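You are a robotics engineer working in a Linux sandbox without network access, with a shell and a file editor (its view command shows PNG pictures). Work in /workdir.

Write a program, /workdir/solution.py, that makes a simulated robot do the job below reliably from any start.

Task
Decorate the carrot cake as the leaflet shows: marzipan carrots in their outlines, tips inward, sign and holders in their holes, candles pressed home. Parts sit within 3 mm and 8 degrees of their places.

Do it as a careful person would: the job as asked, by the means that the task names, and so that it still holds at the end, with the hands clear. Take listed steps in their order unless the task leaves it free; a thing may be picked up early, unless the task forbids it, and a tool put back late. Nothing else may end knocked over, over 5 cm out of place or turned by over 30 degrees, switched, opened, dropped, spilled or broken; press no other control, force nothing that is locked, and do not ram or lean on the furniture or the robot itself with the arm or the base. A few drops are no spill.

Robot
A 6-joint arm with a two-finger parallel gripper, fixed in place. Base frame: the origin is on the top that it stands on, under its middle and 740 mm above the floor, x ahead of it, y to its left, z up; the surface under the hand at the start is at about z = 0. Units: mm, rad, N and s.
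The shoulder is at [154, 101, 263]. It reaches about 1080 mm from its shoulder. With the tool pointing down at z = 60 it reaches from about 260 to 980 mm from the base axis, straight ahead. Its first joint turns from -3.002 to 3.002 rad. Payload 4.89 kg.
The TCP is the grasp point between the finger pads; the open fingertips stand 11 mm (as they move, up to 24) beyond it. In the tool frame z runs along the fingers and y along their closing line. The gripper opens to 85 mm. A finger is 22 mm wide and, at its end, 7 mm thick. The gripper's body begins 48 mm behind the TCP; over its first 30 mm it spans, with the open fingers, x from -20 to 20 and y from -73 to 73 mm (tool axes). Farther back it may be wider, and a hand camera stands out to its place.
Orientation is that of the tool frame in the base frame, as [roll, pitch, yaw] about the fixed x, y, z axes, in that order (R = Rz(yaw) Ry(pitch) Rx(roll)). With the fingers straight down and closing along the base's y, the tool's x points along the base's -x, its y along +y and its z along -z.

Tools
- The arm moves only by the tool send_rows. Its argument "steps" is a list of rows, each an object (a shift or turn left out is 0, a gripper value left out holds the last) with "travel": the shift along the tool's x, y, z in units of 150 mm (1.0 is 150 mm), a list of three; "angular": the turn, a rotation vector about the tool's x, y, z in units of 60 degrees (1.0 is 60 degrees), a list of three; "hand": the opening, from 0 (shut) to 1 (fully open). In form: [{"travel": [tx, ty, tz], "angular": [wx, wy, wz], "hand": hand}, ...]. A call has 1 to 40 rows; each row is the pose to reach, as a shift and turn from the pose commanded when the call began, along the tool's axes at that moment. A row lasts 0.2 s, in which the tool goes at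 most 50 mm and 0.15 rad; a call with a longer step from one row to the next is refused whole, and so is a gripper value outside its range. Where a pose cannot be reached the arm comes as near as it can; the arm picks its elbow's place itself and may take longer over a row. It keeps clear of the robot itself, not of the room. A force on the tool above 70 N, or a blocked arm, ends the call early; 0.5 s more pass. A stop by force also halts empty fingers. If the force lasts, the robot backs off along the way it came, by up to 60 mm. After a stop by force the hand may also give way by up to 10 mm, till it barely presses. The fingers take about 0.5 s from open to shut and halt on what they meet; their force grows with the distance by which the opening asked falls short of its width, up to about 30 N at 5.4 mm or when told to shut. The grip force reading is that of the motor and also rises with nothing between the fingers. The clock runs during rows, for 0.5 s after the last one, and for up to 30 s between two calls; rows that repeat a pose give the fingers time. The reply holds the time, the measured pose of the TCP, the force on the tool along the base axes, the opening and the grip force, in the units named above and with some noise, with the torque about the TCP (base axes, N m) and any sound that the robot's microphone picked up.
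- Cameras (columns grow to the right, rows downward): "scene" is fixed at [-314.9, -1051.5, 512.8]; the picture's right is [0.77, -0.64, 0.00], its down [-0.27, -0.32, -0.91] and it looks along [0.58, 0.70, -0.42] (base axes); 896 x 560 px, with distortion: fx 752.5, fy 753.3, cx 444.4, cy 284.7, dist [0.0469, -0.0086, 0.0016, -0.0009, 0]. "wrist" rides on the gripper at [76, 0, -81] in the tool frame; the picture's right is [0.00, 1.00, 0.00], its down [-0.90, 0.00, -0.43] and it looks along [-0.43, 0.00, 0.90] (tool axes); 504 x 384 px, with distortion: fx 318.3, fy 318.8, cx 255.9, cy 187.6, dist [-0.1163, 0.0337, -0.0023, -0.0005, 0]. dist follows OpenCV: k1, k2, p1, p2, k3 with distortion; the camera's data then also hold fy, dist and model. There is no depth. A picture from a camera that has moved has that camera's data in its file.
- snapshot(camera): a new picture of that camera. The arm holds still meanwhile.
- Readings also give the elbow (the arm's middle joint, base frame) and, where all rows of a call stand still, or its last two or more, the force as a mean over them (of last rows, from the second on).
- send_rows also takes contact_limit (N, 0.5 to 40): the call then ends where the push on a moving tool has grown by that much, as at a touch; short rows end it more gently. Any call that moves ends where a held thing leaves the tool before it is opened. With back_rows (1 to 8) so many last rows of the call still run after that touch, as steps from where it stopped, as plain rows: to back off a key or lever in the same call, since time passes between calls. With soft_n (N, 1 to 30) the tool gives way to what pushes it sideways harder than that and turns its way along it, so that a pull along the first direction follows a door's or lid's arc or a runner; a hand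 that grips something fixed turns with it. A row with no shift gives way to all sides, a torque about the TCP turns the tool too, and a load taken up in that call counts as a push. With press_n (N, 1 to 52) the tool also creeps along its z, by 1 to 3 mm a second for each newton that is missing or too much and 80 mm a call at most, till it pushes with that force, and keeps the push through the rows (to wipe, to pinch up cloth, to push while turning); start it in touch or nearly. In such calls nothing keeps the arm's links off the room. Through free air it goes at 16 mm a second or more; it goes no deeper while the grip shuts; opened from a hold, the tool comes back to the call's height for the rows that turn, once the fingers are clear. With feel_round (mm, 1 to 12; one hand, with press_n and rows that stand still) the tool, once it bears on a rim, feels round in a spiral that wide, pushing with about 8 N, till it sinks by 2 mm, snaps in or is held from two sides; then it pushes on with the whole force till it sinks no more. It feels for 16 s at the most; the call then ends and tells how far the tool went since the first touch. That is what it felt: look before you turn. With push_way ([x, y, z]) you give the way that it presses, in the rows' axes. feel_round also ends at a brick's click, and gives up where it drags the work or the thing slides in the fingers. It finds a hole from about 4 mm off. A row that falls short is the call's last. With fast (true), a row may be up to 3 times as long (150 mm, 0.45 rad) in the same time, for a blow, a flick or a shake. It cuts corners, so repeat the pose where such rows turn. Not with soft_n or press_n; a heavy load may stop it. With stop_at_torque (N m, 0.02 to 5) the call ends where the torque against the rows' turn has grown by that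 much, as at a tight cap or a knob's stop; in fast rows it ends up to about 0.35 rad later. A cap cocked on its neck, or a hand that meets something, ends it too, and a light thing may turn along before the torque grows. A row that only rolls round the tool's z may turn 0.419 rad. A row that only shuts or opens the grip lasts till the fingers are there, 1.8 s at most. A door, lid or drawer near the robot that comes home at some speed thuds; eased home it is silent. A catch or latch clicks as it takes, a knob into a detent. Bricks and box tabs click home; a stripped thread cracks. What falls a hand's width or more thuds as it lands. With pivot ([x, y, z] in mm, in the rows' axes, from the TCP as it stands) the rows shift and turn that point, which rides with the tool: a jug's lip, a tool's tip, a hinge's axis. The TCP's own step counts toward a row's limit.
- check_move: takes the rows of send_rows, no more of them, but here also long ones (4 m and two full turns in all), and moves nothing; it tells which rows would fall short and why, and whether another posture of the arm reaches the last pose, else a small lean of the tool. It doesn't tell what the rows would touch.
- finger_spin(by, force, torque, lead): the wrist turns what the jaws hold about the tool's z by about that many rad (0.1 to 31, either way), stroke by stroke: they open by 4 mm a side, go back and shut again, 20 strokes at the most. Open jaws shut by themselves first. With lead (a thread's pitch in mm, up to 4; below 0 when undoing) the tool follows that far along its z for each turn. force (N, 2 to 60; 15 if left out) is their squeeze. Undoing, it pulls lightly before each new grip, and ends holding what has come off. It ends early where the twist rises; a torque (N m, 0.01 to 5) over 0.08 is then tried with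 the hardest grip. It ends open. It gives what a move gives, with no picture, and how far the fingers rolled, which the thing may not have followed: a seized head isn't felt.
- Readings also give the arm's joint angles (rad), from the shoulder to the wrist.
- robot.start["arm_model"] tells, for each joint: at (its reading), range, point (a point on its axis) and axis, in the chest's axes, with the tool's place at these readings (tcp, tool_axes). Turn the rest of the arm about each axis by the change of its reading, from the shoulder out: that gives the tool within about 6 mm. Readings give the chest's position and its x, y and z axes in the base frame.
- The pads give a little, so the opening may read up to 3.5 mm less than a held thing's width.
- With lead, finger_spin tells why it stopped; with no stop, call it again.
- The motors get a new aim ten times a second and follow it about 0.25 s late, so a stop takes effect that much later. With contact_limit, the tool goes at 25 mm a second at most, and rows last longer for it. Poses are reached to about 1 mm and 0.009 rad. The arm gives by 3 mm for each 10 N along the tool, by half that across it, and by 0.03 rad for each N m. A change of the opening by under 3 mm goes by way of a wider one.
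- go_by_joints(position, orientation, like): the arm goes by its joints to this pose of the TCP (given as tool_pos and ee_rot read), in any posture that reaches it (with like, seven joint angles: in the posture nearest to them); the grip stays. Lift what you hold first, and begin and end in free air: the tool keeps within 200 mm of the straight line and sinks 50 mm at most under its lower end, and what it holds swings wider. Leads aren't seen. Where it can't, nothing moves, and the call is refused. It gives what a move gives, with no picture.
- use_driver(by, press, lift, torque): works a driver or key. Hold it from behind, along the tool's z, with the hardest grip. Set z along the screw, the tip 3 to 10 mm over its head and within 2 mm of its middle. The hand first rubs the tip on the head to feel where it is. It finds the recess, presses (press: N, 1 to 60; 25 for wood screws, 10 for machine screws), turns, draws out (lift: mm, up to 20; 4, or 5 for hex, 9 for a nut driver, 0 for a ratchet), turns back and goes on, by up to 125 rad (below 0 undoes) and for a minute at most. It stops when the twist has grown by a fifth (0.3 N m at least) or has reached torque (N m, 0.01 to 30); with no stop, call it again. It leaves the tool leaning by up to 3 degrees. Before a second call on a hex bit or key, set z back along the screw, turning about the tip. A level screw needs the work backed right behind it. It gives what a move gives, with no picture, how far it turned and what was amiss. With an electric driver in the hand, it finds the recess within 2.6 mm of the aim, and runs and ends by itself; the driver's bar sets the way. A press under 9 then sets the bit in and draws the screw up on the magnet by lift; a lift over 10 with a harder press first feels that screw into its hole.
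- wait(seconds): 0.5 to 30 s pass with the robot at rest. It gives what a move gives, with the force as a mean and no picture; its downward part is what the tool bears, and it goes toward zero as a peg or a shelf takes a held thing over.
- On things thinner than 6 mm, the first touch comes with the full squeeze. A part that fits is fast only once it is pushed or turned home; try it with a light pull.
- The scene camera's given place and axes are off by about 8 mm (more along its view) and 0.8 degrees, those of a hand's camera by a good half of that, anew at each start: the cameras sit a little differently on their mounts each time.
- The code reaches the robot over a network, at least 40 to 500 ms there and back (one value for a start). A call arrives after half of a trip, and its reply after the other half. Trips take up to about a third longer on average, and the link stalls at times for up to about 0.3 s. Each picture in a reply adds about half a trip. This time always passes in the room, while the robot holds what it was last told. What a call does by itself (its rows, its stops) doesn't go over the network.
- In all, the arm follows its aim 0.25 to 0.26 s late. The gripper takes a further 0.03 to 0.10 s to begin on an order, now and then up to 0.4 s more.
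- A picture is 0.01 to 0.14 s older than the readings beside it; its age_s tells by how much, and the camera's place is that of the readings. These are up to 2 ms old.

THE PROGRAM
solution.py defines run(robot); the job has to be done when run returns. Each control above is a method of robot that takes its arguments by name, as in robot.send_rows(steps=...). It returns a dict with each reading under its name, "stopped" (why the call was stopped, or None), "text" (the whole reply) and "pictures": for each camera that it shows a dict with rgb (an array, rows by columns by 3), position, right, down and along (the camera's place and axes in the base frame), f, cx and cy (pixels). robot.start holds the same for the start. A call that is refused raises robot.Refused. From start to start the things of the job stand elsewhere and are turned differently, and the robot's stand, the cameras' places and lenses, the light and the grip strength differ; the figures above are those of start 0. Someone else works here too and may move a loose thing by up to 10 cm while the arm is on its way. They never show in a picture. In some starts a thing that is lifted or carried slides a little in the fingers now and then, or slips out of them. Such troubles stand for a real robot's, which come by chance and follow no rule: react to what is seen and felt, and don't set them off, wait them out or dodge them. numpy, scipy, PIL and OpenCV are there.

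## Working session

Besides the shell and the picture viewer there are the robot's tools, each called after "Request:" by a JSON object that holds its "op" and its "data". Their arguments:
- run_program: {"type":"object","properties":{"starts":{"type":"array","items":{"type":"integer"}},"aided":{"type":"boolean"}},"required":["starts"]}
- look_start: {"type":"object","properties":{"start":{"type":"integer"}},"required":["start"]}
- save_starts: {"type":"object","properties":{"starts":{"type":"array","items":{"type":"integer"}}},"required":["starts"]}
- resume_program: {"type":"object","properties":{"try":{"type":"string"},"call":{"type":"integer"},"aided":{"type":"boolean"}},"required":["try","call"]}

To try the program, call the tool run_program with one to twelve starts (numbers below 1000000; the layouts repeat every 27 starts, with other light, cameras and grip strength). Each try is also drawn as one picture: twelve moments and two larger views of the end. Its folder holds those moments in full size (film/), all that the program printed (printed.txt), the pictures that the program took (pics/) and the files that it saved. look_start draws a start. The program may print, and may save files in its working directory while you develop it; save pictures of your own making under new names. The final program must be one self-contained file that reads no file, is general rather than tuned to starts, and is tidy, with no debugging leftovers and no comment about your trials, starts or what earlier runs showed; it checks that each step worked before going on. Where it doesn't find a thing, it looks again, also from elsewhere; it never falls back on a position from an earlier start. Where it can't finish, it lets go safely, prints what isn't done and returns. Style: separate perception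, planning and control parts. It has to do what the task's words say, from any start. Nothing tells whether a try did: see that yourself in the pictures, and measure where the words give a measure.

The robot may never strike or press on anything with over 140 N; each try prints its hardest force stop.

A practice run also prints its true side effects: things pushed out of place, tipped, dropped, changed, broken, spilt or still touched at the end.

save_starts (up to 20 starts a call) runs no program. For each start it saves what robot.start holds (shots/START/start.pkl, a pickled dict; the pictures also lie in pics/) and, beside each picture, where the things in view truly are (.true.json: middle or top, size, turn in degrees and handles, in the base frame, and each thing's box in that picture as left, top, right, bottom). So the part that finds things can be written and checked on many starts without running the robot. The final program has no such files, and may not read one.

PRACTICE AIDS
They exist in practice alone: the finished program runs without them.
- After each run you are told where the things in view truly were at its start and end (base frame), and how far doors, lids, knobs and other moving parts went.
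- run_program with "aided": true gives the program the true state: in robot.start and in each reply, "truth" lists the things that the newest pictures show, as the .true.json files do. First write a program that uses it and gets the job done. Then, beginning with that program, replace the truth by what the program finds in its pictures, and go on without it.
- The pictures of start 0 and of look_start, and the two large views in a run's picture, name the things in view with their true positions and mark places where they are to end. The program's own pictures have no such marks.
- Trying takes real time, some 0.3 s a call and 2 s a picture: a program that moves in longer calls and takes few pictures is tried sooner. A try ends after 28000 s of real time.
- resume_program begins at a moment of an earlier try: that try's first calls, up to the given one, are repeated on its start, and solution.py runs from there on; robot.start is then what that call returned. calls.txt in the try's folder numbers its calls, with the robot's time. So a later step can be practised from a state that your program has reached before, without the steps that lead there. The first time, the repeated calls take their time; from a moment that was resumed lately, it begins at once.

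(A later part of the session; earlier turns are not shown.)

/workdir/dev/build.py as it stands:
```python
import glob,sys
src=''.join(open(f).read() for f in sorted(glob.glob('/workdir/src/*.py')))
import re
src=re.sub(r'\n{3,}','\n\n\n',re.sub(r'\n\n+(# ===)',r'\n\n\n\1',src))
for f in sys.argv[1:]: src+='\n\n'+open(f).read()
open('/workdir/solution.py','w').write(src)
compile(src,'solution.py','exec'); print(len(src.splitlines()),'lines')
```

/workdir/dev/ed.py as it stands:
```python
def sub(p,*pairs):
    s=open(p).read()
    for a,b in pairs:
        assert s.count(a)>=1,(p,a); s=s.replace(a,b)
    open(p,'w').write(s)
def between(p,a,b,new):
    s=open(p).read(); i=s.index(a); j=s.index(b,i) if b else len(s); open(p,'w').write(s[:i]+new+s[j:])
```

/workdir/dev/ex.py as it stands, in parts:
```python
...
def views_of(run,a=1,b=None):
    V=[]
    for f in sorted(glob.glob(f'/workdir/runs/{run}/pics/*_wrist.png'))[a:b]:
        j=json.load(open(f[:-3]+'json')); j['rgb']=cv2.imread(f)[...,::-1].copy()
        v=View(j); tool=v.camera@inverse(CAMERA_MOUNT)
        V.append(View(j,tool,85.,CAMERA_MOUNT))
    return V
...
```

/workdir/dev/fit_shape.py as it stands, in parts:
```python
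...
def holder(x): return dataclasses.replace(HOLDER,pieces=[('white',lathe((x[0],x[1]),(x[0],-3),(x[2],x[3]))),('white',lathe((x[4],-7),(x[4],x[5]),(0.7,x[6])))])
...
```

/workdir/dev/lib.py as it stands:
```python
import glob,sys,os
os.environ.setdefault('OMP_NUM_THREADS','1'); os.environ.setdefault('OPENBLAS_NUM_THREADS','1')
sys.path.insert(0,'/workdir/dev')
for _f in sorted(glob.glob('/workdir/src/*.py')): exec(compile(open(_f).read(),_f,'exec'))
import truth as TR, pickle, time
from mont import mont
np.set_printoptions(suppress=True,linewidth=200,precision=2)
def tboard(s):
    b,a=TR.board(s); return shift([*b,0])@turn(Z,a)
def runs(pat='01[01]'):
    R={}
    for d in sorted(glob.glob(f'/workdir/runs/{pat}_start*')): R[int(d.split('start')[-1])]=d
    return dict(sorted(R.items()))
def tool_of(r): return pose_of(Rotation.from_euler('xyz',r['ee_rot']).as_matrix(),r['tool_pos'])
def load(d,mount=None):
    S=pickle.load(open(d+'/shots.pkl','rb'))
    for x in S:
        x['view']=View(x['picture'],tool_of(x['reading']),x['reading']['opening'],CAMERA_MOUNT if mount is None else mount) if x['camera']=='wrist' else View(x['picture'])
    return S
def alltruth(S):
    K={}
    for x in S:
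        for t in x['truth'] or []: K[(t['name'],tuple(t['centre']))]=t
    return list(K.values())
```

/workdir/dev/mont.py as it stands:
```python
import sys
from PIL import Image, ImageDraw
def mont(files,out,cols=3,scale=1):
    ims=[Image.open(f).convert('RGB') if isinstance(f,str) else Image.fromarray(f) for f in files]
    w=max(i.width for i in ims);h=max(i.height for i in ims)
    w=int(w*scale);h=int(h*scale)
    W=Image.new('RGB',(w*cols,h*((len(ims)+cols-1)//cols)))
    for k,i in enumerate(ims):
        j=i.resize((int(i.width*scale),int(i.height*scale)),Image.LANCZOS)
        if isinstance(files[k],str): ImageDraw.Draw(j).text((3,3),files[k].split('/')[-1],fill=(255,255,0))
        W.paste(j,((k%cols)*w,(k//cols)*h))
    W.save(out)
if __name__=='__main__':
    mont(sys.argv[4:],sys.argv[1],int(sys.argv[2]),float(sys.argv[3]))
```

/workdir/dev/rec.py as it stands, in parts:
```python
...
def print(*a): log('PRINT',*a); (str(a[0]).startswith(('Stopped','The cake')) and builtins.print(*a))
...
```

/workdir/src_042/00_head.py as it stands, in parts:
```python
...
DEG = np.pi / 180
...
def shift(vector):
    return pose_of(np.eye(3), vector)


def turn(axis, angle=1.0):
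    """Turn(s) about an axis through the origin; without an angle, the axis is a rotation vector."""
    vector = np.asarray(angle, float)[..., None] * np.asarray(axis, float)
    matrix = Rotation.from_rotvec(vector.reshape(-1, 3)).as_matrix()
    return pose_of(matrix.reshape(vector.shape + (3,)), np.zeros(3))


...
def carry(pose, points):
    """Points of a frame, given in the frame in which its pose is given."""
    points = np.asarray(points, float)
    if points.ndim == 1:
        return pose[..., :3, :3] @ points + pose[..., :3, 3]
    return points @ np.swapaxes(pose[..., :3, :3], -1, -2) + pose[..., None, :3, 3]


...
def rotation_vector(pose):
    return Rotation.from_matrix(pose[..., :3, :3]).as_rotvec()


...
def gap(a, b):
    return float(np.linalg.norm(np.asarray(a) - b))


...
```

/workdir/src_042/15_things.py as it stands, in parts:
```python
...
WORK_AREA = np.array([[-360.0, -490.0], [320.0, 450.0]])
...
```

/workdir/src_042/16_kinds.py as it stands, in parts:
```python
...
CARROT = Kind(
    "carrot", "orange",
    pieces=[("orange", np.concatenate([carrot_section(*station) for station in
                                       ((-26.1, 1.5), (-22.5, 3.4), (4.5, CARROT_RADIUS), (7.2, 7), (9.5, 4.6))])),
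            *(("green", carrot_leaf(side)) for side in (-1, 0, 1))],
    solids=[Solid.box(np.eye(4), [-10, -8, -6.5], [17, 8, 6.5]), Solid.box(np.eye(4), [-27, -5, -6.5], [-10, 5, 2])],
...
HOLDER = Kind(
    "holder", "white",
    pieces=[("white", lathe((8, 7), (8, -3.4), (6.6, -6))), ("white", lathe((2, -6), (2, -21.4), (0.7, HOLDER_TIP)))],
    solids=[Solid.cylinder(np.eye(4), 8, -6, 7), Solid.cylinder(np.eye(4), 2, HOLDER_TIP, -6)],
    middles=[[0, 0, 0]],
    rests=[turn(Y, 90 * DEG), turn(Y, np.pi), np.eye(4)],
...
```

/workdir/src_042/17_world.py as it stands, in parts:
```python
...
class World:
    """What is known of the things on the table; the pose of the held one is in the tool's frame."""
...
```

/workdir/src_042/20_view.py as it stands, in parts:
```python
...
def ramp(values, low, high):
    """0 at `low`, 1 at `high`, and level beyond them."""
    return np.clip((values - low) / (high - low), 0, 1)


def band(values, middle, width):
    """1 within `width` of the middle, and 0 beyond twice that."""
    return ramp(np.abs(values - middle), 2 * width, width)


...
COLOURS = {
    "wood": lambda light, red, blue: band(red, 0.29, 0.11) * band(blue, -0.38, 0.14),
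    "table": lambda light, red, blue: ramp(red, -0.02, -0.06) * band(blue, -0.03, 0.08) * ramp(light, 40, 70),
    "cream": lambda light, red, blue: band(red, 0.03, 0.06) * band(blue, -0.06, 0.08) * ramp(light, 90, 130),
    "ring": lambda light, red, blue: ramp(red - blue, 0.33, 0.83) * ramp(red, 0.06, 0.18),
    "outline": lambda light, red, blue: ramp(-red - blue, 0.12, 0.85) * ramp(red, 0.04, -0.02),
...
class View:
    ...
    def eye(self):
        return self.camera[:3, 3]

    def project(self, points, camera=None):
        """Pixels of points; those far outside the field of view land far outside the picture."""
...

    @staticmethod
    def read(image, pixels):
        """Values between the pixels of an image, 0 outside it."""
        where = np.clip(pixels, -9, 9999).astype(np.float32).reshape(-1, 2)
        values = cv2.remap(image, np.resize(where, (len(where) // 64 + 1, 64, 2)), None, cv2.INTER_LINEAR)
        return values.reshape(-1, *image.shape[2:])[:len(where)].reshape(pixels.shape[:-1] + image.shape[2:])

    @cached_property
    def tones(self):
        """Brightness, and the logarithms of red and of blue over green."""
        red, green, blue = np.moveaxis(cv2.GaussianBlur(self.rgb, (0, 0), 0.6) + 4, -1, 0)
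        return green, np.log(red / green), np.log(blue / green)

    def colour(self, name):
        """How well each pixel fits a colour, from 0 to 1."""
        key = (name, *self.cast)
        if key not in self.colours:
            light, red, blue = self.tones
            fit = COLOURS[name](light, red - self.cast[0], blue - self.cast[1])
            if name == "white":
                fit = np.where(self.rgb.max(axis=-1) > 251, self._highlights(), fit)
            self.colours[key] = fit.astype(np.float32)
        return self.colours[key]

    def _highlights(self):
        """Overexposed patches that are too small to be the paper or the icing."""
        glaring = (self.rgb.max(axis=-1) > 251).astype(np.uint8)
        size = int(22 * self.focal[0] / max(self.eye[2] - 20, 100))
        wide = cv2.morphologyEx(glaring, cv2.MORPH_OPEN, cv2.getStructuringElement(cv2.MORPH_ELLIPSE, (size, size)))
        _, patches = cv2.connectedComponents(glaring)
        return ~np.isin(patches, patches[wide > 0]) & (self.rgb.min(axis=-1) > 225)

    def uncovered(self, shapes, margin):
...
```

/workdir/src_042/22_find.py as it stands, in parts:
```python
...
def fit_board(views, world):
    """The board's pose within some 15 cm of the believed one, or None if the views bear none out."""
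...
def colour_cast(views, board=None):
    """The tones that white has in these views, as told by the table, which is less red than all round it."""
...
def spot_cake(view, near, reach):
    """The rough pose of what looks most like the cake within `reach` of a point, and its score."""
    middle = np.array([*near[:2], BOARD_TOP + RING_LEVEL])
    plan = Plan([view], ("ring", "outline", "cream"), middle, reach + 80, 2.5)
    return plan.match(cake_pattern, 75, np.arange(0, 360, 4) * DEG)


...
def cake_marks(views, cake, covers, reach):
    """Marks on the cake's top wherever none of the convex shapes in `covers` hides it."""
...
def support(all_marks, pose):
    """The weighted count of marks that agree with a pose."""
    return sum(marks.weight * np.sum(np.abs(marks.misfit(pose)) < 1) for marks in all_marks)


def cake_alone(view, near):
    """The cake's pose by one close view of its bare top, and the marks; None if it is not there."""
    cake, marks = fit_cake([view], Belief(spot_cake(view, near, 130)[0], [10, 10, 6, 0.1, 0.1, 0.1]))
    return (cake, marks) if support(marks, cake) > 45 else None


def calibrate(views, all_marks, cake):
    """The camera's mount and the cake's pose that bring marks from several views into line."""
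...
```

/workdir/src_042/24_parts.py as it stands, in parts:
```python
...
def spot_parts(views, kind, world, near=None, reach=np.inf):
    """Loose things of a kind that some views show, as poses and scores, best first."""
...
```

View /workdir/pics/a.png

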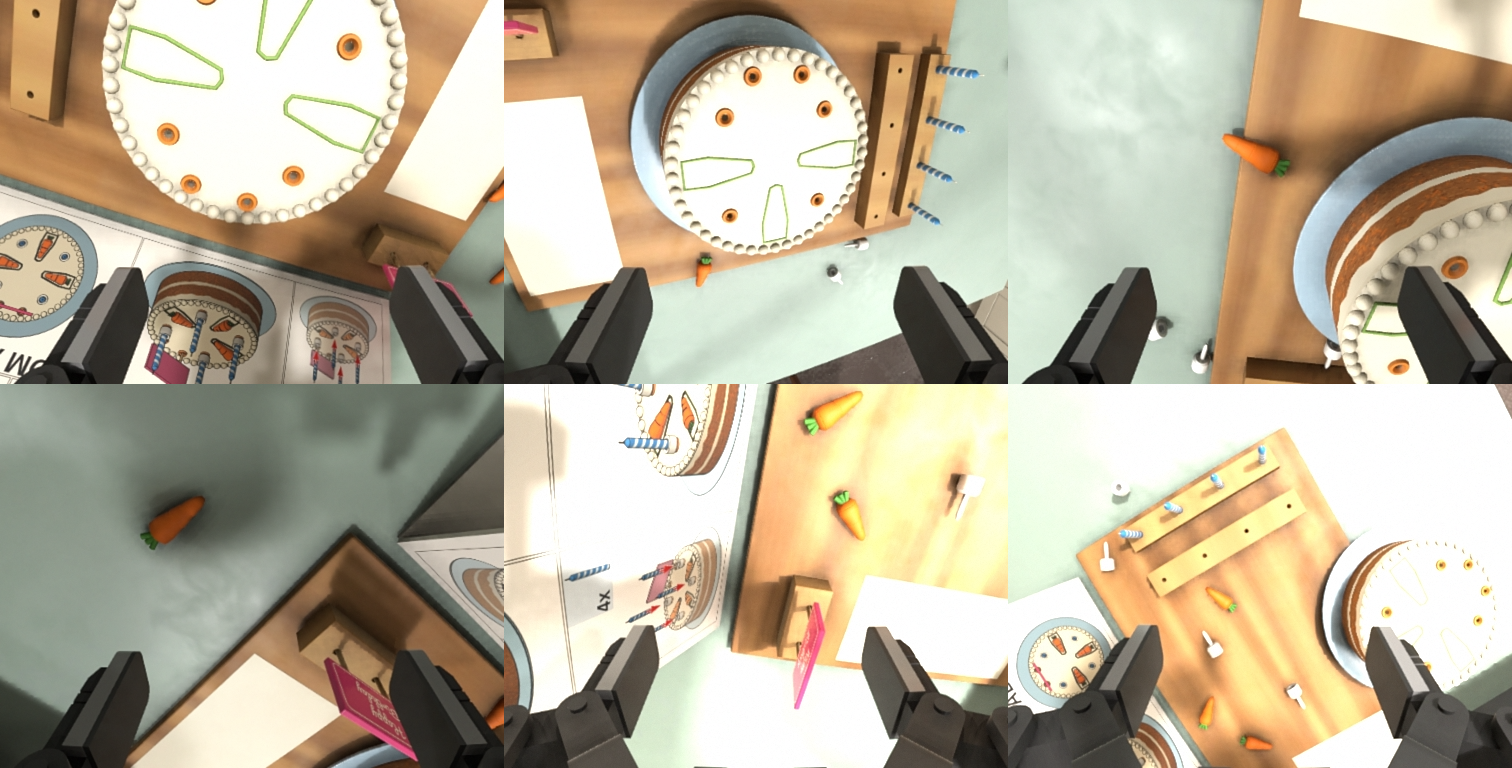

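```bash
cd /workdir && cat > dev/ex3.py <<'E'
from ex import *
def calib(run,board,near):
    V=views_of(run,1,40); cast=colour_cast([V[0]],board)
    for v in V: v.cast=cast
    out=[round(spot_cake(V[0],carry(board,[-60,0,40]),280)[1],2)]
    marks,views=[],[]
    for v in V[1:6]:
        f=cake_alone(v,np.array(near))
        if f: views.append(v); marks+=f[1]; cake=f[0]
    _,cake=calibrate(views,marks,cake); marks=cake_marks(views,cake,(),3); mount,cake=calibrate(views,marks,cake)
    b=fit_board(views,World(board,cake))
    print(run,out,cake[:3,3],rotation_vector(cake)/DEG,mount[:3,3],[int(support([s for s in marks if s.view is v],cake)) for v in views],None if b is None else b[:2,3])
for run,board,near in (('042_start2003',shift([312,-420,0]),[312,-420,78]),('036_start2',shift([312,-420,0]),[266,-412,78]),('042_start2001',shift([518,-147,0])@turn(Z,45*DEG),[534,-142,78]),('042_start2010',shift([480,-312,0])@turn(Z,-90*DEG),[530,-138,78])):
    calib(run,board,near)
V=views_of('042_start2008'); board=shift([312,-370,0]); cast=colour_cast([V[0]],board)
w=World(board,shift([137,-343.5,76])@turn(Z,188*DEG)@turn(Y,6*DEG))
for i,v in enumerate(V):
    v.cast=cast
    p,s=spot_cake(v,np.array([252,-370,40]),280); f=cake_alone(v,np.array([140,-344,78.])); b=fit_board([v],World(board))
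    print(i,np.round(p[:2,3]),round(s,2),f and (np.round(f[0][:3,3]),support(f[1],f[0])),None if b is None else np.round(b[:2,3]),*[k.name[0]+':'+' '.join('%d,%d(%.2f)'%(*p[:2,3],s) for p,s in spot_parts([v],k,w) if s>0.45) for k in (CARROT,HOLDER)])
E
./py dev/ex3.py > /tmp/before.txt 2>&1 &
sleep 4; cat > dev/e3.py <<'E'
from ed import *
sub('src/20_view.py',
("""            fit = COLOURS[name](light, red - self.cast[0], blue - self.cast[1])
""","""            red, blue = red - self.cast[0], blue - self.cast[1]
            fit = np.maximum(COLOURS[name](light, red, blue), self._in_glare(name, red, blue))
"""),
("""    def _highlights(self):
        \"\"\"Overexposed patches that are too small to be the paper or the icing.\"\"\"
        glaring = (self.rgb.max(axis=-1) > 251).astype(np.uint8)
        size = int(22 * self.focal[0] / max(self.eye[2] - 20, 100))
        wide = cv2.morphologyEx(glaring, cv2.MORPH_OPEN, cv2.getStructuringElement(cv2.MORPH_ELLIPSE, (size, size)))
        _, patches = cv2.connectedComponents(glaring)
        return ~np.isin(patches, patches[wide > 0]) & (self.rgb.min(axis=-1) > 225)
""","""    def _patch(self, shape):
        \"\"\"A square or a disc of pixels that is somewhat wider than a holder.\"\"\"
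        return cv2.getStructuringElement(shape, (int(22 * self.focal[0] / max(self.eye[2] - 20, 100)),) * 2)

    def _in_glare(self, name, red, blue):
        \"\"\"How well each pixel fits a colour as it looks when overexposed: red is clipped first, and blue last.\"\"\"
        reds, greens, blues = self.channels
        if name == "cream":
            return ramp(np.minimum(reds, greens), 244, 251) * ramp(blues, 225, 245)
        if name == "orange":
            return ramp(reds, 244, 251) * ramp(blue, -0.45, -0.6)
        if name == "wood":
            bright = ramp(reds, 244, 251) * band(blue, -0.36, 0.12)
            return np.maximum(bright, (bright.mean() > 0.03) * ramp(reds, 235, 248) * band(blues, 180, 35))
        if name not in ("ring", "outline"):
            return 0
        on_white = cv2.morphologyEx(blues, cv2.MORPH_CLOSE, self._patch(cv2.MORPH_RECT)) > 250
        if name == "ring":
            return on_white * ramp(blues, 235, 200) * ramp(reds - greens, -8, -1) * ramp(red - blue, 0.1, 0.28)
        return on_white * ramp(blues, 250, 205) * ramp(reds - greens, 5, 1) * ramp(greens, 225, 245)

    def _highlights(self):
        \"\"\"Overexposed patches that are too small to be the paper or the icing, or whiter than all round them.\"\"\"
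        glaring, whiteness = (self.rgb.max(axis=-1) > 251).astype(np.uint8), self.rgb.min(axis=-1)
        wide = cv2.morphologyEx(glaring, cv2.MORPH_OPEN, self._patch(cv2.MORPH_ELLIPSE))
        _, patches = cv2.connectedComponents(glaring)
        whiter = cv2.morphologyEx(whiteness.astype(np.uint8), cv2.MORPH_TOPHAT, self._patch(cv2.MORPH_ELLIPSE)) > 25
        return ~np.isin(patches, patches[wide > 0]) & (whiteness > 225) | whiter & (whiteness > 245)
"""),
("""    @cached_property
    def tones(self):
        \"\"\"Brightness, and the logarithms of red and of blue over green.\"\"\"
        red, green, blue = np.moveaxis(cv2.GaussianBlur(self.rgb, (0, 0), 0.6) + 4, -1, 0)
""","""    @cached_property
    def channels(self):
        return np.array(cv2.split(cv2.GaussianBlur(self.rgb, (0, 0), 0.6)))

    @cached_property
    def tones(self):
        \"\"\"Brightness, and the logarithms of red and of blue over green.\"\"\"
        red, green, blue = self.channels + 4
"""))
E
./py dev/e3.py; ./py dev/ex3.py > /tmp/after.txt 2>&1; wait; cat /tmp/before.txt; echo; cat /tmp/after.txt; ./py dev/ex.py
```

```text
042_start2003 [0.24] [ 312.24 -417.99   78.52] [-0.01  0.03 -0.18] [ 75.85  -3.31 -70.01] [85, 102, 102, 99, 102] [ 311.85 -418.83]
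036_start2 [0.21] [ 264.9  -411.46   78.5 ] [ -0.07  -0.03 102.08] [ 77.04   0.87 -83.76] [92, 96, 102, 95, 102] [ 311.76 -420.05]
042_start2001 [0.27] [ 532.89 -143.2    78.38] [-0.06 -0.04 47.26] [ 79.88   1.67 -82.24] [92, 96, 102, 95, 102] [ 518.18 -147.85]
042_start2010 [0.26] [ 529.   -132.9    76.09] [ -4.98  -4.16 -79.39] [ 78.45   0.94 -83.55] [90, 102, 102, 93, 102] [ 478.93 -311.46]
0 [ 502. -270.] 0.11 None [ 312. -374.] c: h:425,-565(0.91) 472,-245(0.51)
1 [ 407. -288.] 0.07 None [ 311. -370.] c: h:
2 [ 410. -290.] 0.08 None [ 311. -373.] c: h:
3 [ 322. -330.] 0.09 None [ 310. -369.] c: h:478,-203(0.50) 241,-375(0.48)
4 [ 517. -210.] 0.07 None [ 311. -369.] c:395,-278(0.52) h:
5 [ 397. -295.] 0.07 None [ 310. -369.] c: h:479,-191(0.45)
6 [ 292. -358.] 0.11 None [ 309. -374.] c: h:236,-356(0.54)
7 [ 454. -315.] 0.07 None [ 307. -372.] c:421,-342(0.89) h:366,-411(0.89) 474,-232(0.47)
8 [ 284. -240.] 0.07 None [ 306. -373.] c:421,-343(0.87) 389,-283(0.76) h:365,-411(0.92) 311,-318(0.79) 235,-354(0.46)
9 [ 282. -248.] 0.09 None [ 309. -372.] c:391,-282(0.71) h:366,-412(0.84) 425,-564(0.53) 228,-366(0.46)
10 [ 440. -328.] 0.08 None [ 307. -372.] c:327,-455(0.91) 391,-282(0.77) h:312,-317(0.85) 366,-411(0.85)
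11 [ 447. -418.] 0.09 None [ 308. -370.] c:391,-282(0.80) h:312,-317(0.91) 367,-411(0.87)
12 [ 450. -250.] 0.07 None [ 309. -372.] c:391,-281(0.82) h:365,-412(0.91) 310,-318(0.87)
13 [ 220. -572.] 0.05 None None c: h:419,-568(0.88) 308,-322(0.83)
14 [ 480. -275.] 0.06 None [ 309. -368.] c: h:311,-315(0.86)
15 [ 240. -450.] 0.05 None [ 307. -363.] c: h:422,-567(0.86) 366,-417(0.73)

042_start2003 [0.45] [ 312.14 -418.02   78.76] [ 0.02  0.03 -0.14] [ 75.76  -3.6  -70.14] [71, 94, 82, 86, 84] [ 312.06 -418.79]
036_start2 [0.47] [ 264.81 -411.33   78.77] [ -0.2    0.08 102.12] [ 77.39   0.96 -83.6 ] [77, 93, 88, 82, 97] [ 311.75 -420.03]
042_start2001 [0.27] [ 532.9  -143.21   78.38] [-0.06 -0.05 47.29] [ 79.83   1.65 -82.31] [92, 74, 102, 95, 102] [ 518.13 -147.83]
042_start2010 [0.26] [ 529.   -132.89   76.1 ] [ -4.97  -4.17 -79.39] [ 78.43   0.91 -83.55] [90, 102, 83, 93, 102] [ 478.91 -311.47]
0 [ 142. -342.] 0.16 (array([ 142., -340.,   67.]), np.float64(67.0)) [ 312. -374.] c:424,-344(0.91) 330,-457(0.85) 393,-283(0.72) h:425,-565(0.91) 368,-414(0.77) 313,-320(0.75) 472,-245(0.51)
1 [ 534. -260.] 0.1 None [ 310. -369.] c:425,-338(0.82) 395,-278(0.78) h:313,-313(0.68)
2 [ 522. -260.] 0.11 None [ 311. -367.] c:425,-339(0.86) 394,-279(0.78) h:315,-315(0.78) 480,-345(0.52)
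3 [ 304. -275.] 0.1 None [ 309. -368.] c:423,-339(0.88) 392,-279(0.85) h:312,-315(0.84) 478,-370(0.50) 241,-375(0.48)
4 [ 522. -262.] 0.1 None [ 311. -370.] c:425,-338(0.84) 394,-278(0.77) h:315,-314(0.77)
5 [ 517. -255.] 0.1 None [ 309. -368.] c:424,-339(0.91) 394,-279(0.79) h:313,-315(0.90) 479,-191(0.45)
6 [ 144. -340.] 0.19 (array([ 137., -340.,   66.]), np.float64(76.0)) [ 309. -373.] c:423,-343(0.85) 327,-456(0.84) 392,-283(0.83) h:312,-319(0.82) 367,-413(0.82) 212,-264(0.50)
7 [ 144. -340.] 0.12 None [ 307. -371.] c:421,-342(0.90) 391,-282(0.85) h:366,-411(0.89) 311,-317(0.75) 474,-232(0.47)
8 [ 142. -342.] 0.13 None [ 306. -372.] c:327,-455(0.88) 421,-343(0.84) 389,-283(0.75) h:365,-411(0.92) 311,-318(0.79) 221,-403(0.47)
9 [ 144. -340.] 0.26 (array([ 139., -337.,   67.]), np.float64(77.0)) [ 307. -370.] c:327,-455(0.85) 392,-282(0.80) 422,-343(0.61) h:366,-412(0.84) 311,-318(0.72) 425,-564(0.53) 228,-366(0.46)
10 [ 217. -275.] 0.13 None [ 306. -372.] c:327,-455(0.91) 391,-282(0.77) h:312,-317(0.85) 366,-411(0.85)
11 [ 142. -340.] 0.23 (array([ 141., -336.,   70.]), np.float64(55.0)) [ 308. -369.] c:328,-455(0.88) 391,-282(0.80) h:312,-317(0.91) 367,-411(0.87)
12 [ 140. -340.] 0.26 (array([ 140., -338.,   66.]), np.float64(77.0)) [ 309. -372.] c:326,-455(0.92) 421,-342(0.85) 391,-281(0.81) h:365,-412(0.91) 310,-318(0.87)
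13 [ 137. -345.] 0.27 (array([ 138., -342.,   66.]), np.float64(94.0)) [ 314. -362.] c: h:419,-568(0.88) 308,-322(0.83)
14 [ 480. -272.] 0.11 None [ 307. -369.] c:391,-278(0.94) 423,-339(0.86) h:311,-315(0.86) 179,-271(0.48) 246,-314(0.48)
15 [ 144. -348.] 0.18 (array([ 139., -341.,   68.]), np.float64(62.0)) [ 307. -363.] c:420,-348(0.87) 327,-461(0.87) h:422,-567(0.86) 366,-417(0.86) 310,-321(0.70)
[ 0.04 -0.11] [array([ 0.02, -0.05]), array([ 0.02, -0.05]), array([ 0.04, -0.12]), array([ 0.04, -0.1 ]), array([ 0.04, -0.1 ])]
6 [array([ 144., -340.,   79.]), 0.191] [array([ 145., -342.,   79.]), 0.196]
9 [array([ 144., -340.,   79.]), 0.265] [array([ 145., -339.,   79.]), 0.256]
12 [array([ 140., -340.,   79.]), 0.263] [array([ 140., -339.,   79.]), 0.265]
15 [array([ 144., -348.,   79.]), 0.183] [array([ 145., -349.,   79.]), 0.181]
```

View /workdir/pics/a.png

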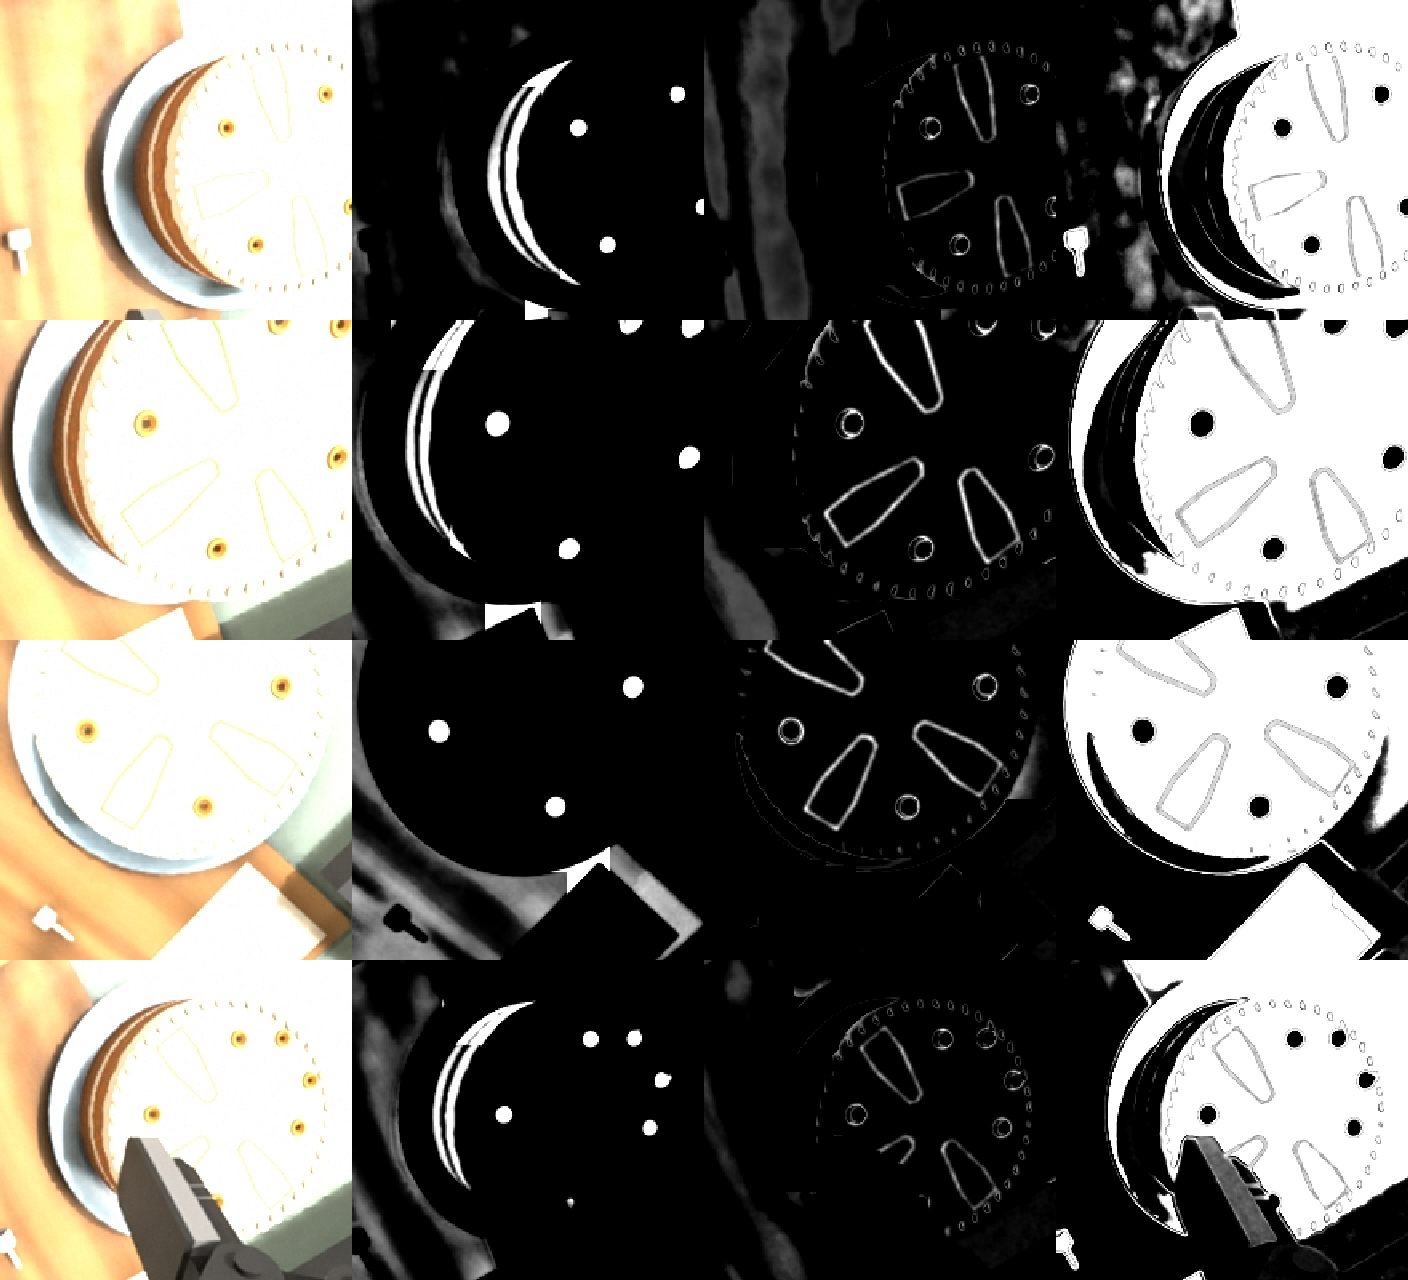

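```bash
cd /workdir && cat > dev/e4.py <<'E'
from ed import *
sub('src/20_view.py',
("""        return on_white * ramp(blues, 250, 205) * ramp(reds - greens, 5, 1) * ramp(greens, 225, 245)
""","""        faded = ramp(cv2.dilate(COLOURS["outline"](greens, red, blue), np.ones((7, 7))), 0.45, 0.25)
        return on_white * faded * ramp(blues, 250, 205) * ramp(reds - greens, 5, 1) * ramp(greens, 215, 235)
"""))
E
./py dev/e4.py; ./py dev/ex3.py 2>&1 | cut -c1-150; ./py dev/t_gap.py | head -5; ./py dev/build.py dev/rec.py
```

```text
042_start2003 [0.42] [ 312.23 -418.01   78.6 ] [ 0.02  0.02 -0.17] [ 75.85  -3.34 -70.09] [85, 102, 97, 96, 102] [ 311.98 -418.78]
036_start2 [0.49] [ 264.85 -411.41   78.51] [ -0.05  -0.04 102.04] [ 77.34   1.01 -83.43] [85, 96, 98, 91, 102] [ 311.83 -420.16]
042_start2001 [0.27] [ 532.9  -143.2    78.38] [-0.05 -0.06 47.27] [ 79.87   1.68 -82.28] [92, 96, 102, 95, 102] [ 518.13 -147.84]
042_start2010 [0.26] [ 529.   -132.89   76.1 ] [ -4.97  -4.17 -79.39] [ 78.43   0.91 -83.54] [90, 102, 89, 93, 102] [ 478.9  -311.46]
0 [ 142. -342.] 0.16 (array([ 142., -340.,   67.]), np.float64(67.0)) [ 312. -374.] c:424,-344(0.91) 330,-457(0.85) 393,-283(0.72) h:425,-565(0.91) 36
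1 [ 532. -260.] 0.1 None [ 310. -369.] c:425,-338(0.82) 395,-278(0.78) h:313,-313(0.68)
2 [ 522. -260.] 0.11 None [ 311. -367.] c:425,-339(0.86) 394,-279(0.78) h:315,-315(0.78) 480,-345(0.52)
3 [ 520. -262.] 0.1 None [ 309. -368.] c:423,-339(0.88) 392,-279(0.85) h:312,-315(0.84) 478,-370(0.50) 241,-375(0.48)
4 [ 522. -262.] 0.1 None [ 311. -370.] c:425,-338(0.84) 394,-278(0.77) h:315,-314(0.77)
5 [ 517. -255.] 0.1 None [ 309. -368.] c:424,-339(0.91) 394,-279(0.79) h:313,-315(0.90) 479,-191(0.45)
6 [ 144. -340.] 0.19 (array([ 137., -340.,   66.]), np.float64(76.0)) [ 309. -373.] c:423,-343(0.85) 327,-456(0.84) 392,-283(0.83) h:312,-319(0.82) 36
7 [ 232. -295.] 0.11 None [ 307. -371.] c:421,-342(0.90) 391,-282(0.85) h:366,-411(0.89) 311,-317(0.75) 474,-232(0.47)
8 [ 144. -342.] 0.11 None [ 306. -372.] c:327,-455(0.88) 421,-343(0.84) 389,-283(0.75) h:365,-411(0.92) 311,-318(0.79) 221,-403(0.47)
9 [ 144. -340.] 0.27 (array([ 139., -337.,   67.]), np.float64(77.0)) [ 307. -370.] c:327,-455(0.85) 392,-282(0.80) 422,-343(0.61) h:366,-412(0.84) 31
10 [ 474. -188.] 0.13 None [ 306. -372.] c:327,-455(0.91) 391,-282(0.77) h:312,-317(0.85) 366,-411(0.85)
11 [ 142. -340.] 0.22 (array([ 141., -335.,   70.]), np.float64(56.0)) [ 308. -369.] c:328,-455(0.88) 391,-282(0.80) h:312,-317(0.91) 367,-411(0.87)
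12 [ 140. -340.] 0.26 (array([ 140., -338.,   66.]), np.float64(77.0)) [ 309. -372.] c:326,-455(0.92) 421,-342(0.85) 391,-281(0.81) h:365,-412(0.91) 3
13 [ 137. -345.] 0.27 (array([ 138., -342.,   66.]), np.float64(94.0)) [ 314. -362.] c: h:419,-568(0.88) 308,-322(0.83)
14 [ 537. -260.] 0.11 None [ 307. -369.] c:391,-278(0.94) 423,-339(0.86) h:311,-315(0.86) 179,-271(0.48) 246,-314(0.48)
15 [ 144. -348.] 0.18 (array([ 139., -341.,   68.]), np.float64(62.0)) [ 307. -363.] c:420,-348(0.87) 327,-461(0.87) h:422,-567(0.86) 366,-417(0.86) 3
carrot 161 -138 -102 -3.6 last way [  -0. -150.    0.] low [ 154.1 -119.9    9.5] z [ 0.09 -0.57 -0.81] y [-0.87  0.34 -0.34] 0.7s 1.6s
carrot 159 -138 -90 -0.6 shove way [  -0. -150.    0.] low [ 167.  -124.4   11.2] z [-0.01  0.34 -0.94] y [-0.02  0.94  0.34] 0.7s 0.7s
carrot 159 -20 90 -0.5 last way [  -0. -260.    0.] low [167.   10.6  11.2] z [-0.01  0.34 -0.94] y [-0.02  0.94  0.34] 0.5s 0.8s
carrot 160 90 95 -1.0 last way [  -0. -400.    0.] low [145.2 136.   12.2] z [ 0.24  0.25 -0.94] y [-0.65 -0.68 -0.34] 1.1s 1.3s
carrot 160 170 -95 -1.1 last way [  0. 200.   0.] low [144.6 136.2  11.2] z [ 0.13  0.32 -0.94] y [0.34 0.87 0.34] 0.4s 0.7s
2880 lines
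```

Request:
{"op": "run_program", "data": {"starts": [2007,2008], "aided": true}}

```text
start 2007: the program ran to its end; ended at 1365 s after 742 calls; force stops 0; side effects: none; picture: runs/043_start2007/film.png
truly, at the start (base frame, mm): carrot cake middle [100.0, -450.0, 46.0], turned 7.0 degrees; candle holder middle [159.0, -639.0, 18.0], turned 79.0 degrees; candle holder middle [24.0, -579.0, 17.0], turned 33.0 degrees; candle holder middle [215.0, -707.0, 10.0], turned -25.0 degrees; candle holder middle [345.0, -316.0, 18.0], turned -161.0 degrees; marzipan carrot middle [62.0, -305.0, 17.0], turned -151.0 degrees; marzipan carrot middle [327.0, -485.0, 17.0], turned -133.0 degrees; marzipan carrot middle [262.0, -571.0, 17.0], turned 100.0 degrees; birthday sign middle [301.0, -282.0, 48.0], turned -89.0 degrees; birthday candle middle [108.0, -676.0, 41.0], turned 91.0 degrees; birthday candle middle [163.0, -675.0, 41.0], turned 91.0 degrees; birthday candle middle [218.0, -674.0, 41.0], turned 91.0 degrees; birthday candle middle [273.0, -673.0, 41.0], turned 91.0 degrees; leaflet middle [472.0, -470.0, 133.0], turned -90.0 degrees; cake board middle [208.0, -464.0, 16.0], turned -89.0 degrees
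truly, at the end (base frame, mm): carrot cake middle [100.0, -450.0, 46.0], turned 7.0 degrees; candle holder middle [143.0, -484.0, 77.0], turned 174.0 degrees; candle holder middle [-163.0, -799.0, 8.0], turned -56.0 degrees; candle holder middle [58.0, -418.0, 77.0], turned 97.0 degrees; candle holder middle [67.0, -493.0, 77.0], turned 144.0 degrees; marzipan carrot middle [57.0, -456.0, 85.0], turned -173.0 degrees; marzipan carrot middle [106.0, -495.0, 85.0], turned -83.0 degrees; marzipan carrot middle [145.0, -444.0, 85.0], turned 6.0 degrees; birthday sign middle [302.0, -282.0, 48.0], turned -89.0 degrees; birthday candle middle [108.0, -676.0, 41.0], turned 91.0 degrees; birthday candle middle [163.0, -675.0, 41.0], turned 91.0 degrees; birthday candle middle [218.0, -674.0, 41.0], turned 91.0 degrees; birthday candle middle [273.0, -673.0, 41.0], turned 91.0 degrees; cake board middle [208.0, -464.0, 16.0], turned -89.0 degrees
Stopped: no further holder is to be seen. Not on the cake: holder, sign, candle, candle, candle, candle.

start 2008: the program ran to its end; ended at 1161 s after 792 calls; force stops 0; side effects: none; picture: runs/043_start2008/film.png
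truly, at the start (base frame, mm): carrot cake middle [140.0, -344.0, 44.0], turned 98.0 degrees; candle holder middle [363.0, -636.0, 17.0], turned -29.0 degrees; candle holder middle [422.0, -581.0, 18.0], turned 151.0 degrees; candle holder middle [368.0, -427.0, 18.0], turned -180.0 degrees; candle holder middle [311.0, -312.0, 18.0], turned 0.0 degrees; marzipan carrot middle [422.0, -349.0, 17.0], turned 42.0 degrees; marzipan carrot middle [330.0, -467.0, 17.0], turned 115.0 degrees; marzipan carrot middle [390.0, -281.0, 17.0], turned -48.0 degrees; birthday sign middle [409.0, -190.0, 48.0], turned -90.0 degrees; birthday candle middle [207.0, -580.0, 41.0], turned 90.0 degrees; birthday candle middle [262.0, -580.0, 41.0], turned 90.0 degrees; birthday candle middle [317.0, -580.0, 41.0], turned 90.0 degrees; birthday candle middle [372.0, -580.0, 41.0], turned 90.0 degrees
truly, at the end (base frame, mm): carrot cake middle [140.0, -344.0, 44.0], turned 98.0 degrees; candle holder middle [169.0, -301.0, 78.0], turned -53.0 degrees; candle holder middle [93.0, -311.0, 70.0], turned -167.0 degrees; candle holder middle [105.0, -388.0, 71.0], turned 141.0 degrees; candle holder middle [180.0, -377.0, 79.0], turned -129.0 degrees; marzipan carrot middle [179.0, -338.0, 87.0], turned 8.0 degrees; marzipan carrot middle [129.0, -301.0, 81.0], turned 98.0 degrees; marzipan carrot middle [142.0, -387.0, 83.0], turned -82.0 degrees; birthday sign middle [71.0, -354.0, 83.0], turned 98.0 degrees; birthday candle middle [100.0, -388.0, 109.0], turned 55.0 degrees; birthday candle middle [89.0, -311.0, 108.0], turned 52.0 degrees; birthday candle middle [176.0, -377.0, 117.0], turned 69.0 degrees; birthday candle middle [165.0, -301.0, 116.0], turned 26.0 degrees; cake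 board middle [313.0, -370.0, 16.0], turned -90.0 degrees; leaflet middle [572.0, -370.0, 133.0], turned -90.0 degrees
The cake is decorated.
```

```bash
cd /workdir; for r in runs/042_start20* runs/043_*; do echo $r $(stat -c %y $r/pics/000_wrist.png | cut -c12-19) $(stat -c %y $r/film.png | cut -c12-19) $(ls $r/pics | grep -c png); done; uptime; cat dev/ev.sh; dev/ev.sh 043_start2007 1 200 170 | tail -60
```

```text
runs/042_start2000 00:00:00 00:00:00 126
runs/042_start2001 00:00:00 00:00:00 118
runs/042_start2002 00:00:00 00:00:00 120
runs/042_start2003 00:00:00 00:00:00 127
runs/042_start2004 00:00:00 00:00:00 136
runs/042_start2005 00:00:00 00:00:00 127
runs/042_start2006 00:00:00 00:00:00 132
runs/042_start2007 00:00:00 00:00:00 165
runs/042_start2008 00:00:00 00:00:00 18
runs/042_start2009 00:00:00 00:00:00 105
runs/042_start2010 00:00:00 00:00:00 119
runs/042_start2011 00:00:00 00:00:00 138
runs/043_start2007 00:00:00 00:00:00 169
runs/043_start2008 00:00:00 00:00:00 153
 18:27:09 up  5:55,  0 users,  load average: 0.00, 0.05, 0.11
#!/bin/bash
# ev.sh run [from] [count] [width]: events of a run, compact
grep -vE '^   #|SEATED|^CAKE \[|^CONFIRM|^RWU|^FINALCAKE|^BEARINGS' /workdir/runs/$1/log.txt | sed -E 's/ +/ /g; s/\[ /\[/g; s/ \]/\]/g; s/Trying again: //; s/ttilt/tt/; s/tyaw/ty/; s/ADVANCE ([a-z]+) cpu ([0-9]+) clock ([0-9]+)[.0-9]*/c\2/; s/EXAMINE/EX/; s/LOWERED/LOW/; s/CAKE NOT CONFIRMED/CAKE?/' | cut -c1-150 | awk '/^(c[0-9]|TOOK|HOVER|LOW|EX|NOWAY|SHOVE|CAKE|PRESS)/{printf " | %s",$0; next}{printf "\n%s",$0}' | tail -n +${2:-1} | head -n ${3:-30} | cut -c1-${4:-260}; echo

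FIND  | EX carrot [260.6 -566.8 16.5] tilt 0 yaw 101 err [-0.4 -0.7 -0.5] tt 0 ty 100.0 | c21 | TOOK carrot grip 0 o32>15.5 0 pad(0,4)  | HOVER 2 d0 0 pt0 | LOW True 
FIND  | EX carrot [323.7 -487.9 16.5] tilt 0 yaw -133 err [0.2 0.8 -0.5] tt 0 ty -133.0 | c24 | TOOK carrot grip 0 o32>15.8 0 pad(0,4)  | HOVER 1 d0 0 pt0 | LOW True 
FIND  | EX carrot [58.2 -307.2 16.5] tilt 0 yaw -151 err [0.6 0.2 -0.5] tt 1 ty -151.0 | c27 | NOWAY | NOWAY | NOWAY | NOWAY | NOWAY | TOOK carrot grip 0 o32>14.7 15^ pad
PRINT a move ended early: stopped in row 15: the held thing left the tool; the commanded pose is now the measured one.
FIND ! | EX carrot [207.6 -532.8 16.3] tilt 127 yaw -32 err [-0.6 -0.2 0.2] tt 128 ty -32.0
FIND  | EX carrot [207.7 -532.8 16.4] tilt 126 yaw -33 err [-0.5 -0.2 0.4] tt 128 ty -32.0 | c34 | SHOVE True [-12.6 -13.4 -0.] 0
FIND  | EX carrot [193.1 -545.4 16.5] tilt 0 yaw -50 err [-0.2 0.4 -0.5] tt 0 ty -50.0 | c36 | TOOK carrot grip 0 o32>15.7 15^ pad(-4,3)  | HOVER 0 d0 15^ pt0 | CAKE? | H
FIND  | EX holder [24. -579. 7.] tilt 180 yaw 137 err [0. -0. -0.5] tt 180 ty 33.0 | c39 | TOOK holder grip 1 o32>4.1 15v pad(0,9) bench | HOVER -1 d1 59^ pt105
FIND  | EX holder [3.2 -726.4 8.] GONE | EX holder [168.7 -641.4 18.] tilt 90 yaw -11 err [0.4 -0.5 -0.] tt 92 ty 79.0 | c42 | SHOVE True [-150. -2.6 0.] 0
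FIND  | EX holder [207.3 -712.7 8.9] tilt 98 yaw -141 err [-0.4 0.2 0.2] tt 99 ty -25.0 | c44 | SHOVE True [65.1 -25.7 -0.] 24v
FIND  | EX holder [342.8 -327.9 34.5] GONE | EX holder [342.3 -306.7 18.] tilt 90 yaw 108 err [0.2 0.3 0.] tt 92 ty -161.0 | c51 | TOOK holder grip 1 o25>3.9 0 pad(6,3) b
FIND  | EX holder [307. -542.4 18.] tilt 90 yaw 103 err [0.2 0.3 0.] tt 92 ty -167.0 | c53 | TOOK holder grip 0 o32>16.1 14v pad(-0,3)  | HOVER 3 d6 74^ pt0 | LOW True 
FIND  | EX holder [20.8 -642.6 8.] tilt 90 yaw 10 err [-0.5 -0.2 -0.] tt 90 ty 100.0 | c54 | TOOK holder grip 0 o32>15.7 14v pad(-0,3)  | HOVER 2 d6 75^ pt0 | LOW True 
FIND  | EX holder [266.9 -743.2 8.] tilt 90 yaw -119 err [-0.5 0.1 -0.] tt 90 ty 151.0 | c56 | TOOK holder grip 0 o32>15.7 30v pad(2,3)  | HOVER 0 d6 59^ pt0 | CAKE? | HO
FIND  | EX holder [374.2 -604.5 16.8] GONE | EX holder [131.8 -548.3 33.2] GONE
PRINT the camera cannot get there.
FIND  | EX holder [95.5 -688.9 30.] GONE
PRINT Stopped: no further holder is to be seen. Not on the cake: holder, sign, candle, candle, candle, candle.
real 1750 cpu 154 shots 167 clock 1363.8
```

```bash
cd /workdir && cat > dev/ex4.py <<'E'
from ex import *
import lib
V=views_of('043_start2007'); board=shift([208,-464,0])@turn(Z,1*DEG); cast=colour_cast(V[:6],board)
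w=World(board,shift([100,-450,78.8])@turn(Z,97*DEG)); P=np.array([-160,-795,8.]); lib.WORK_AREA[0]=[-520,-600]
ims=[]
for i,v in enumerate(V):
    v.cast=cast; p=v.project(P)
    if v.read(v.clear,p[None])[0]>0.9 and len(ims)<6:
        print(i,np.round(p),round(gap(v.eye,P)),['%d,%d(%.2f)'%(*p[:2,3],s) for p,s in spot_parts([v],HOLDER,w) if s>0.4])
        im=v.rgb[...,::-1].astype(np.uint8).copy()
        for x in range(-600,-200,50):
            for y in range(-700,300,100):
                q=v.project(carry(board,[x,y,0])); 
                if np.abs(q).max()<600: cv2.putText(im,'.%d,%d'%(x/10,y/10),tuple(int(a) for a in q),0,0.35,(0,0,255),1)
        ims.append(im)
while len(ims)<6: ims.append(ims[0]*0)
cv2.imwrite('pics/a.png',np.vstack([np.hstack(ims[:3]),np.hstack(ims[3:])]))
E
./py dev/ex4.py; grep -n "WORK_AREA\|BARE_TABLE" src/*.py | cut -c1-170
```

```text
6 [394. 212.] 579 ['-222,-346(0.41)']
19 [381. 217.] 614 []
32 [482. 245.] 643 []
61 [300. 333.] 429 ['22,-578(0.58)', '-221,-474(0.46)', '-240,-514(0.42)']
63 [196. 347.] 297 ['-154,-789(0.54)']
81 [453. 278.] 291 ['19,-640(0.72)', '-156,-786(0.63)']
src/15_things.py:14:WORK_AREA = np.array([[-360.0, -490.0], [320.0, 450.0]])
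src/15_things.py:15:BARE_TABLE = np.array([[-350.0, -450.0], [175.0, 430.0]])
src/22_find.py:112:        points = points[within(local, *BARE_TABLE) & ~within(local, -BOARD_HALF - 40, BOARD_HALF + 40)]
src/24_parts.py:85:    return view.rays(pixels)[within(carry(inverse(world.room), spots)[:, :2], *WORK_AREA) & ~printed]
src/34_plan_grasp.py:347:        worth *= within(carry(inverse(self.world.room), ends)[:, :2], WORK_AREA[0] + 60, WORK_AREA[1] - 60)
src/50_scout.py:68:        self.cells = grid(*(np.arange(low + 10, high, 20) for low, high in WORK_AREA.T), [0])
```

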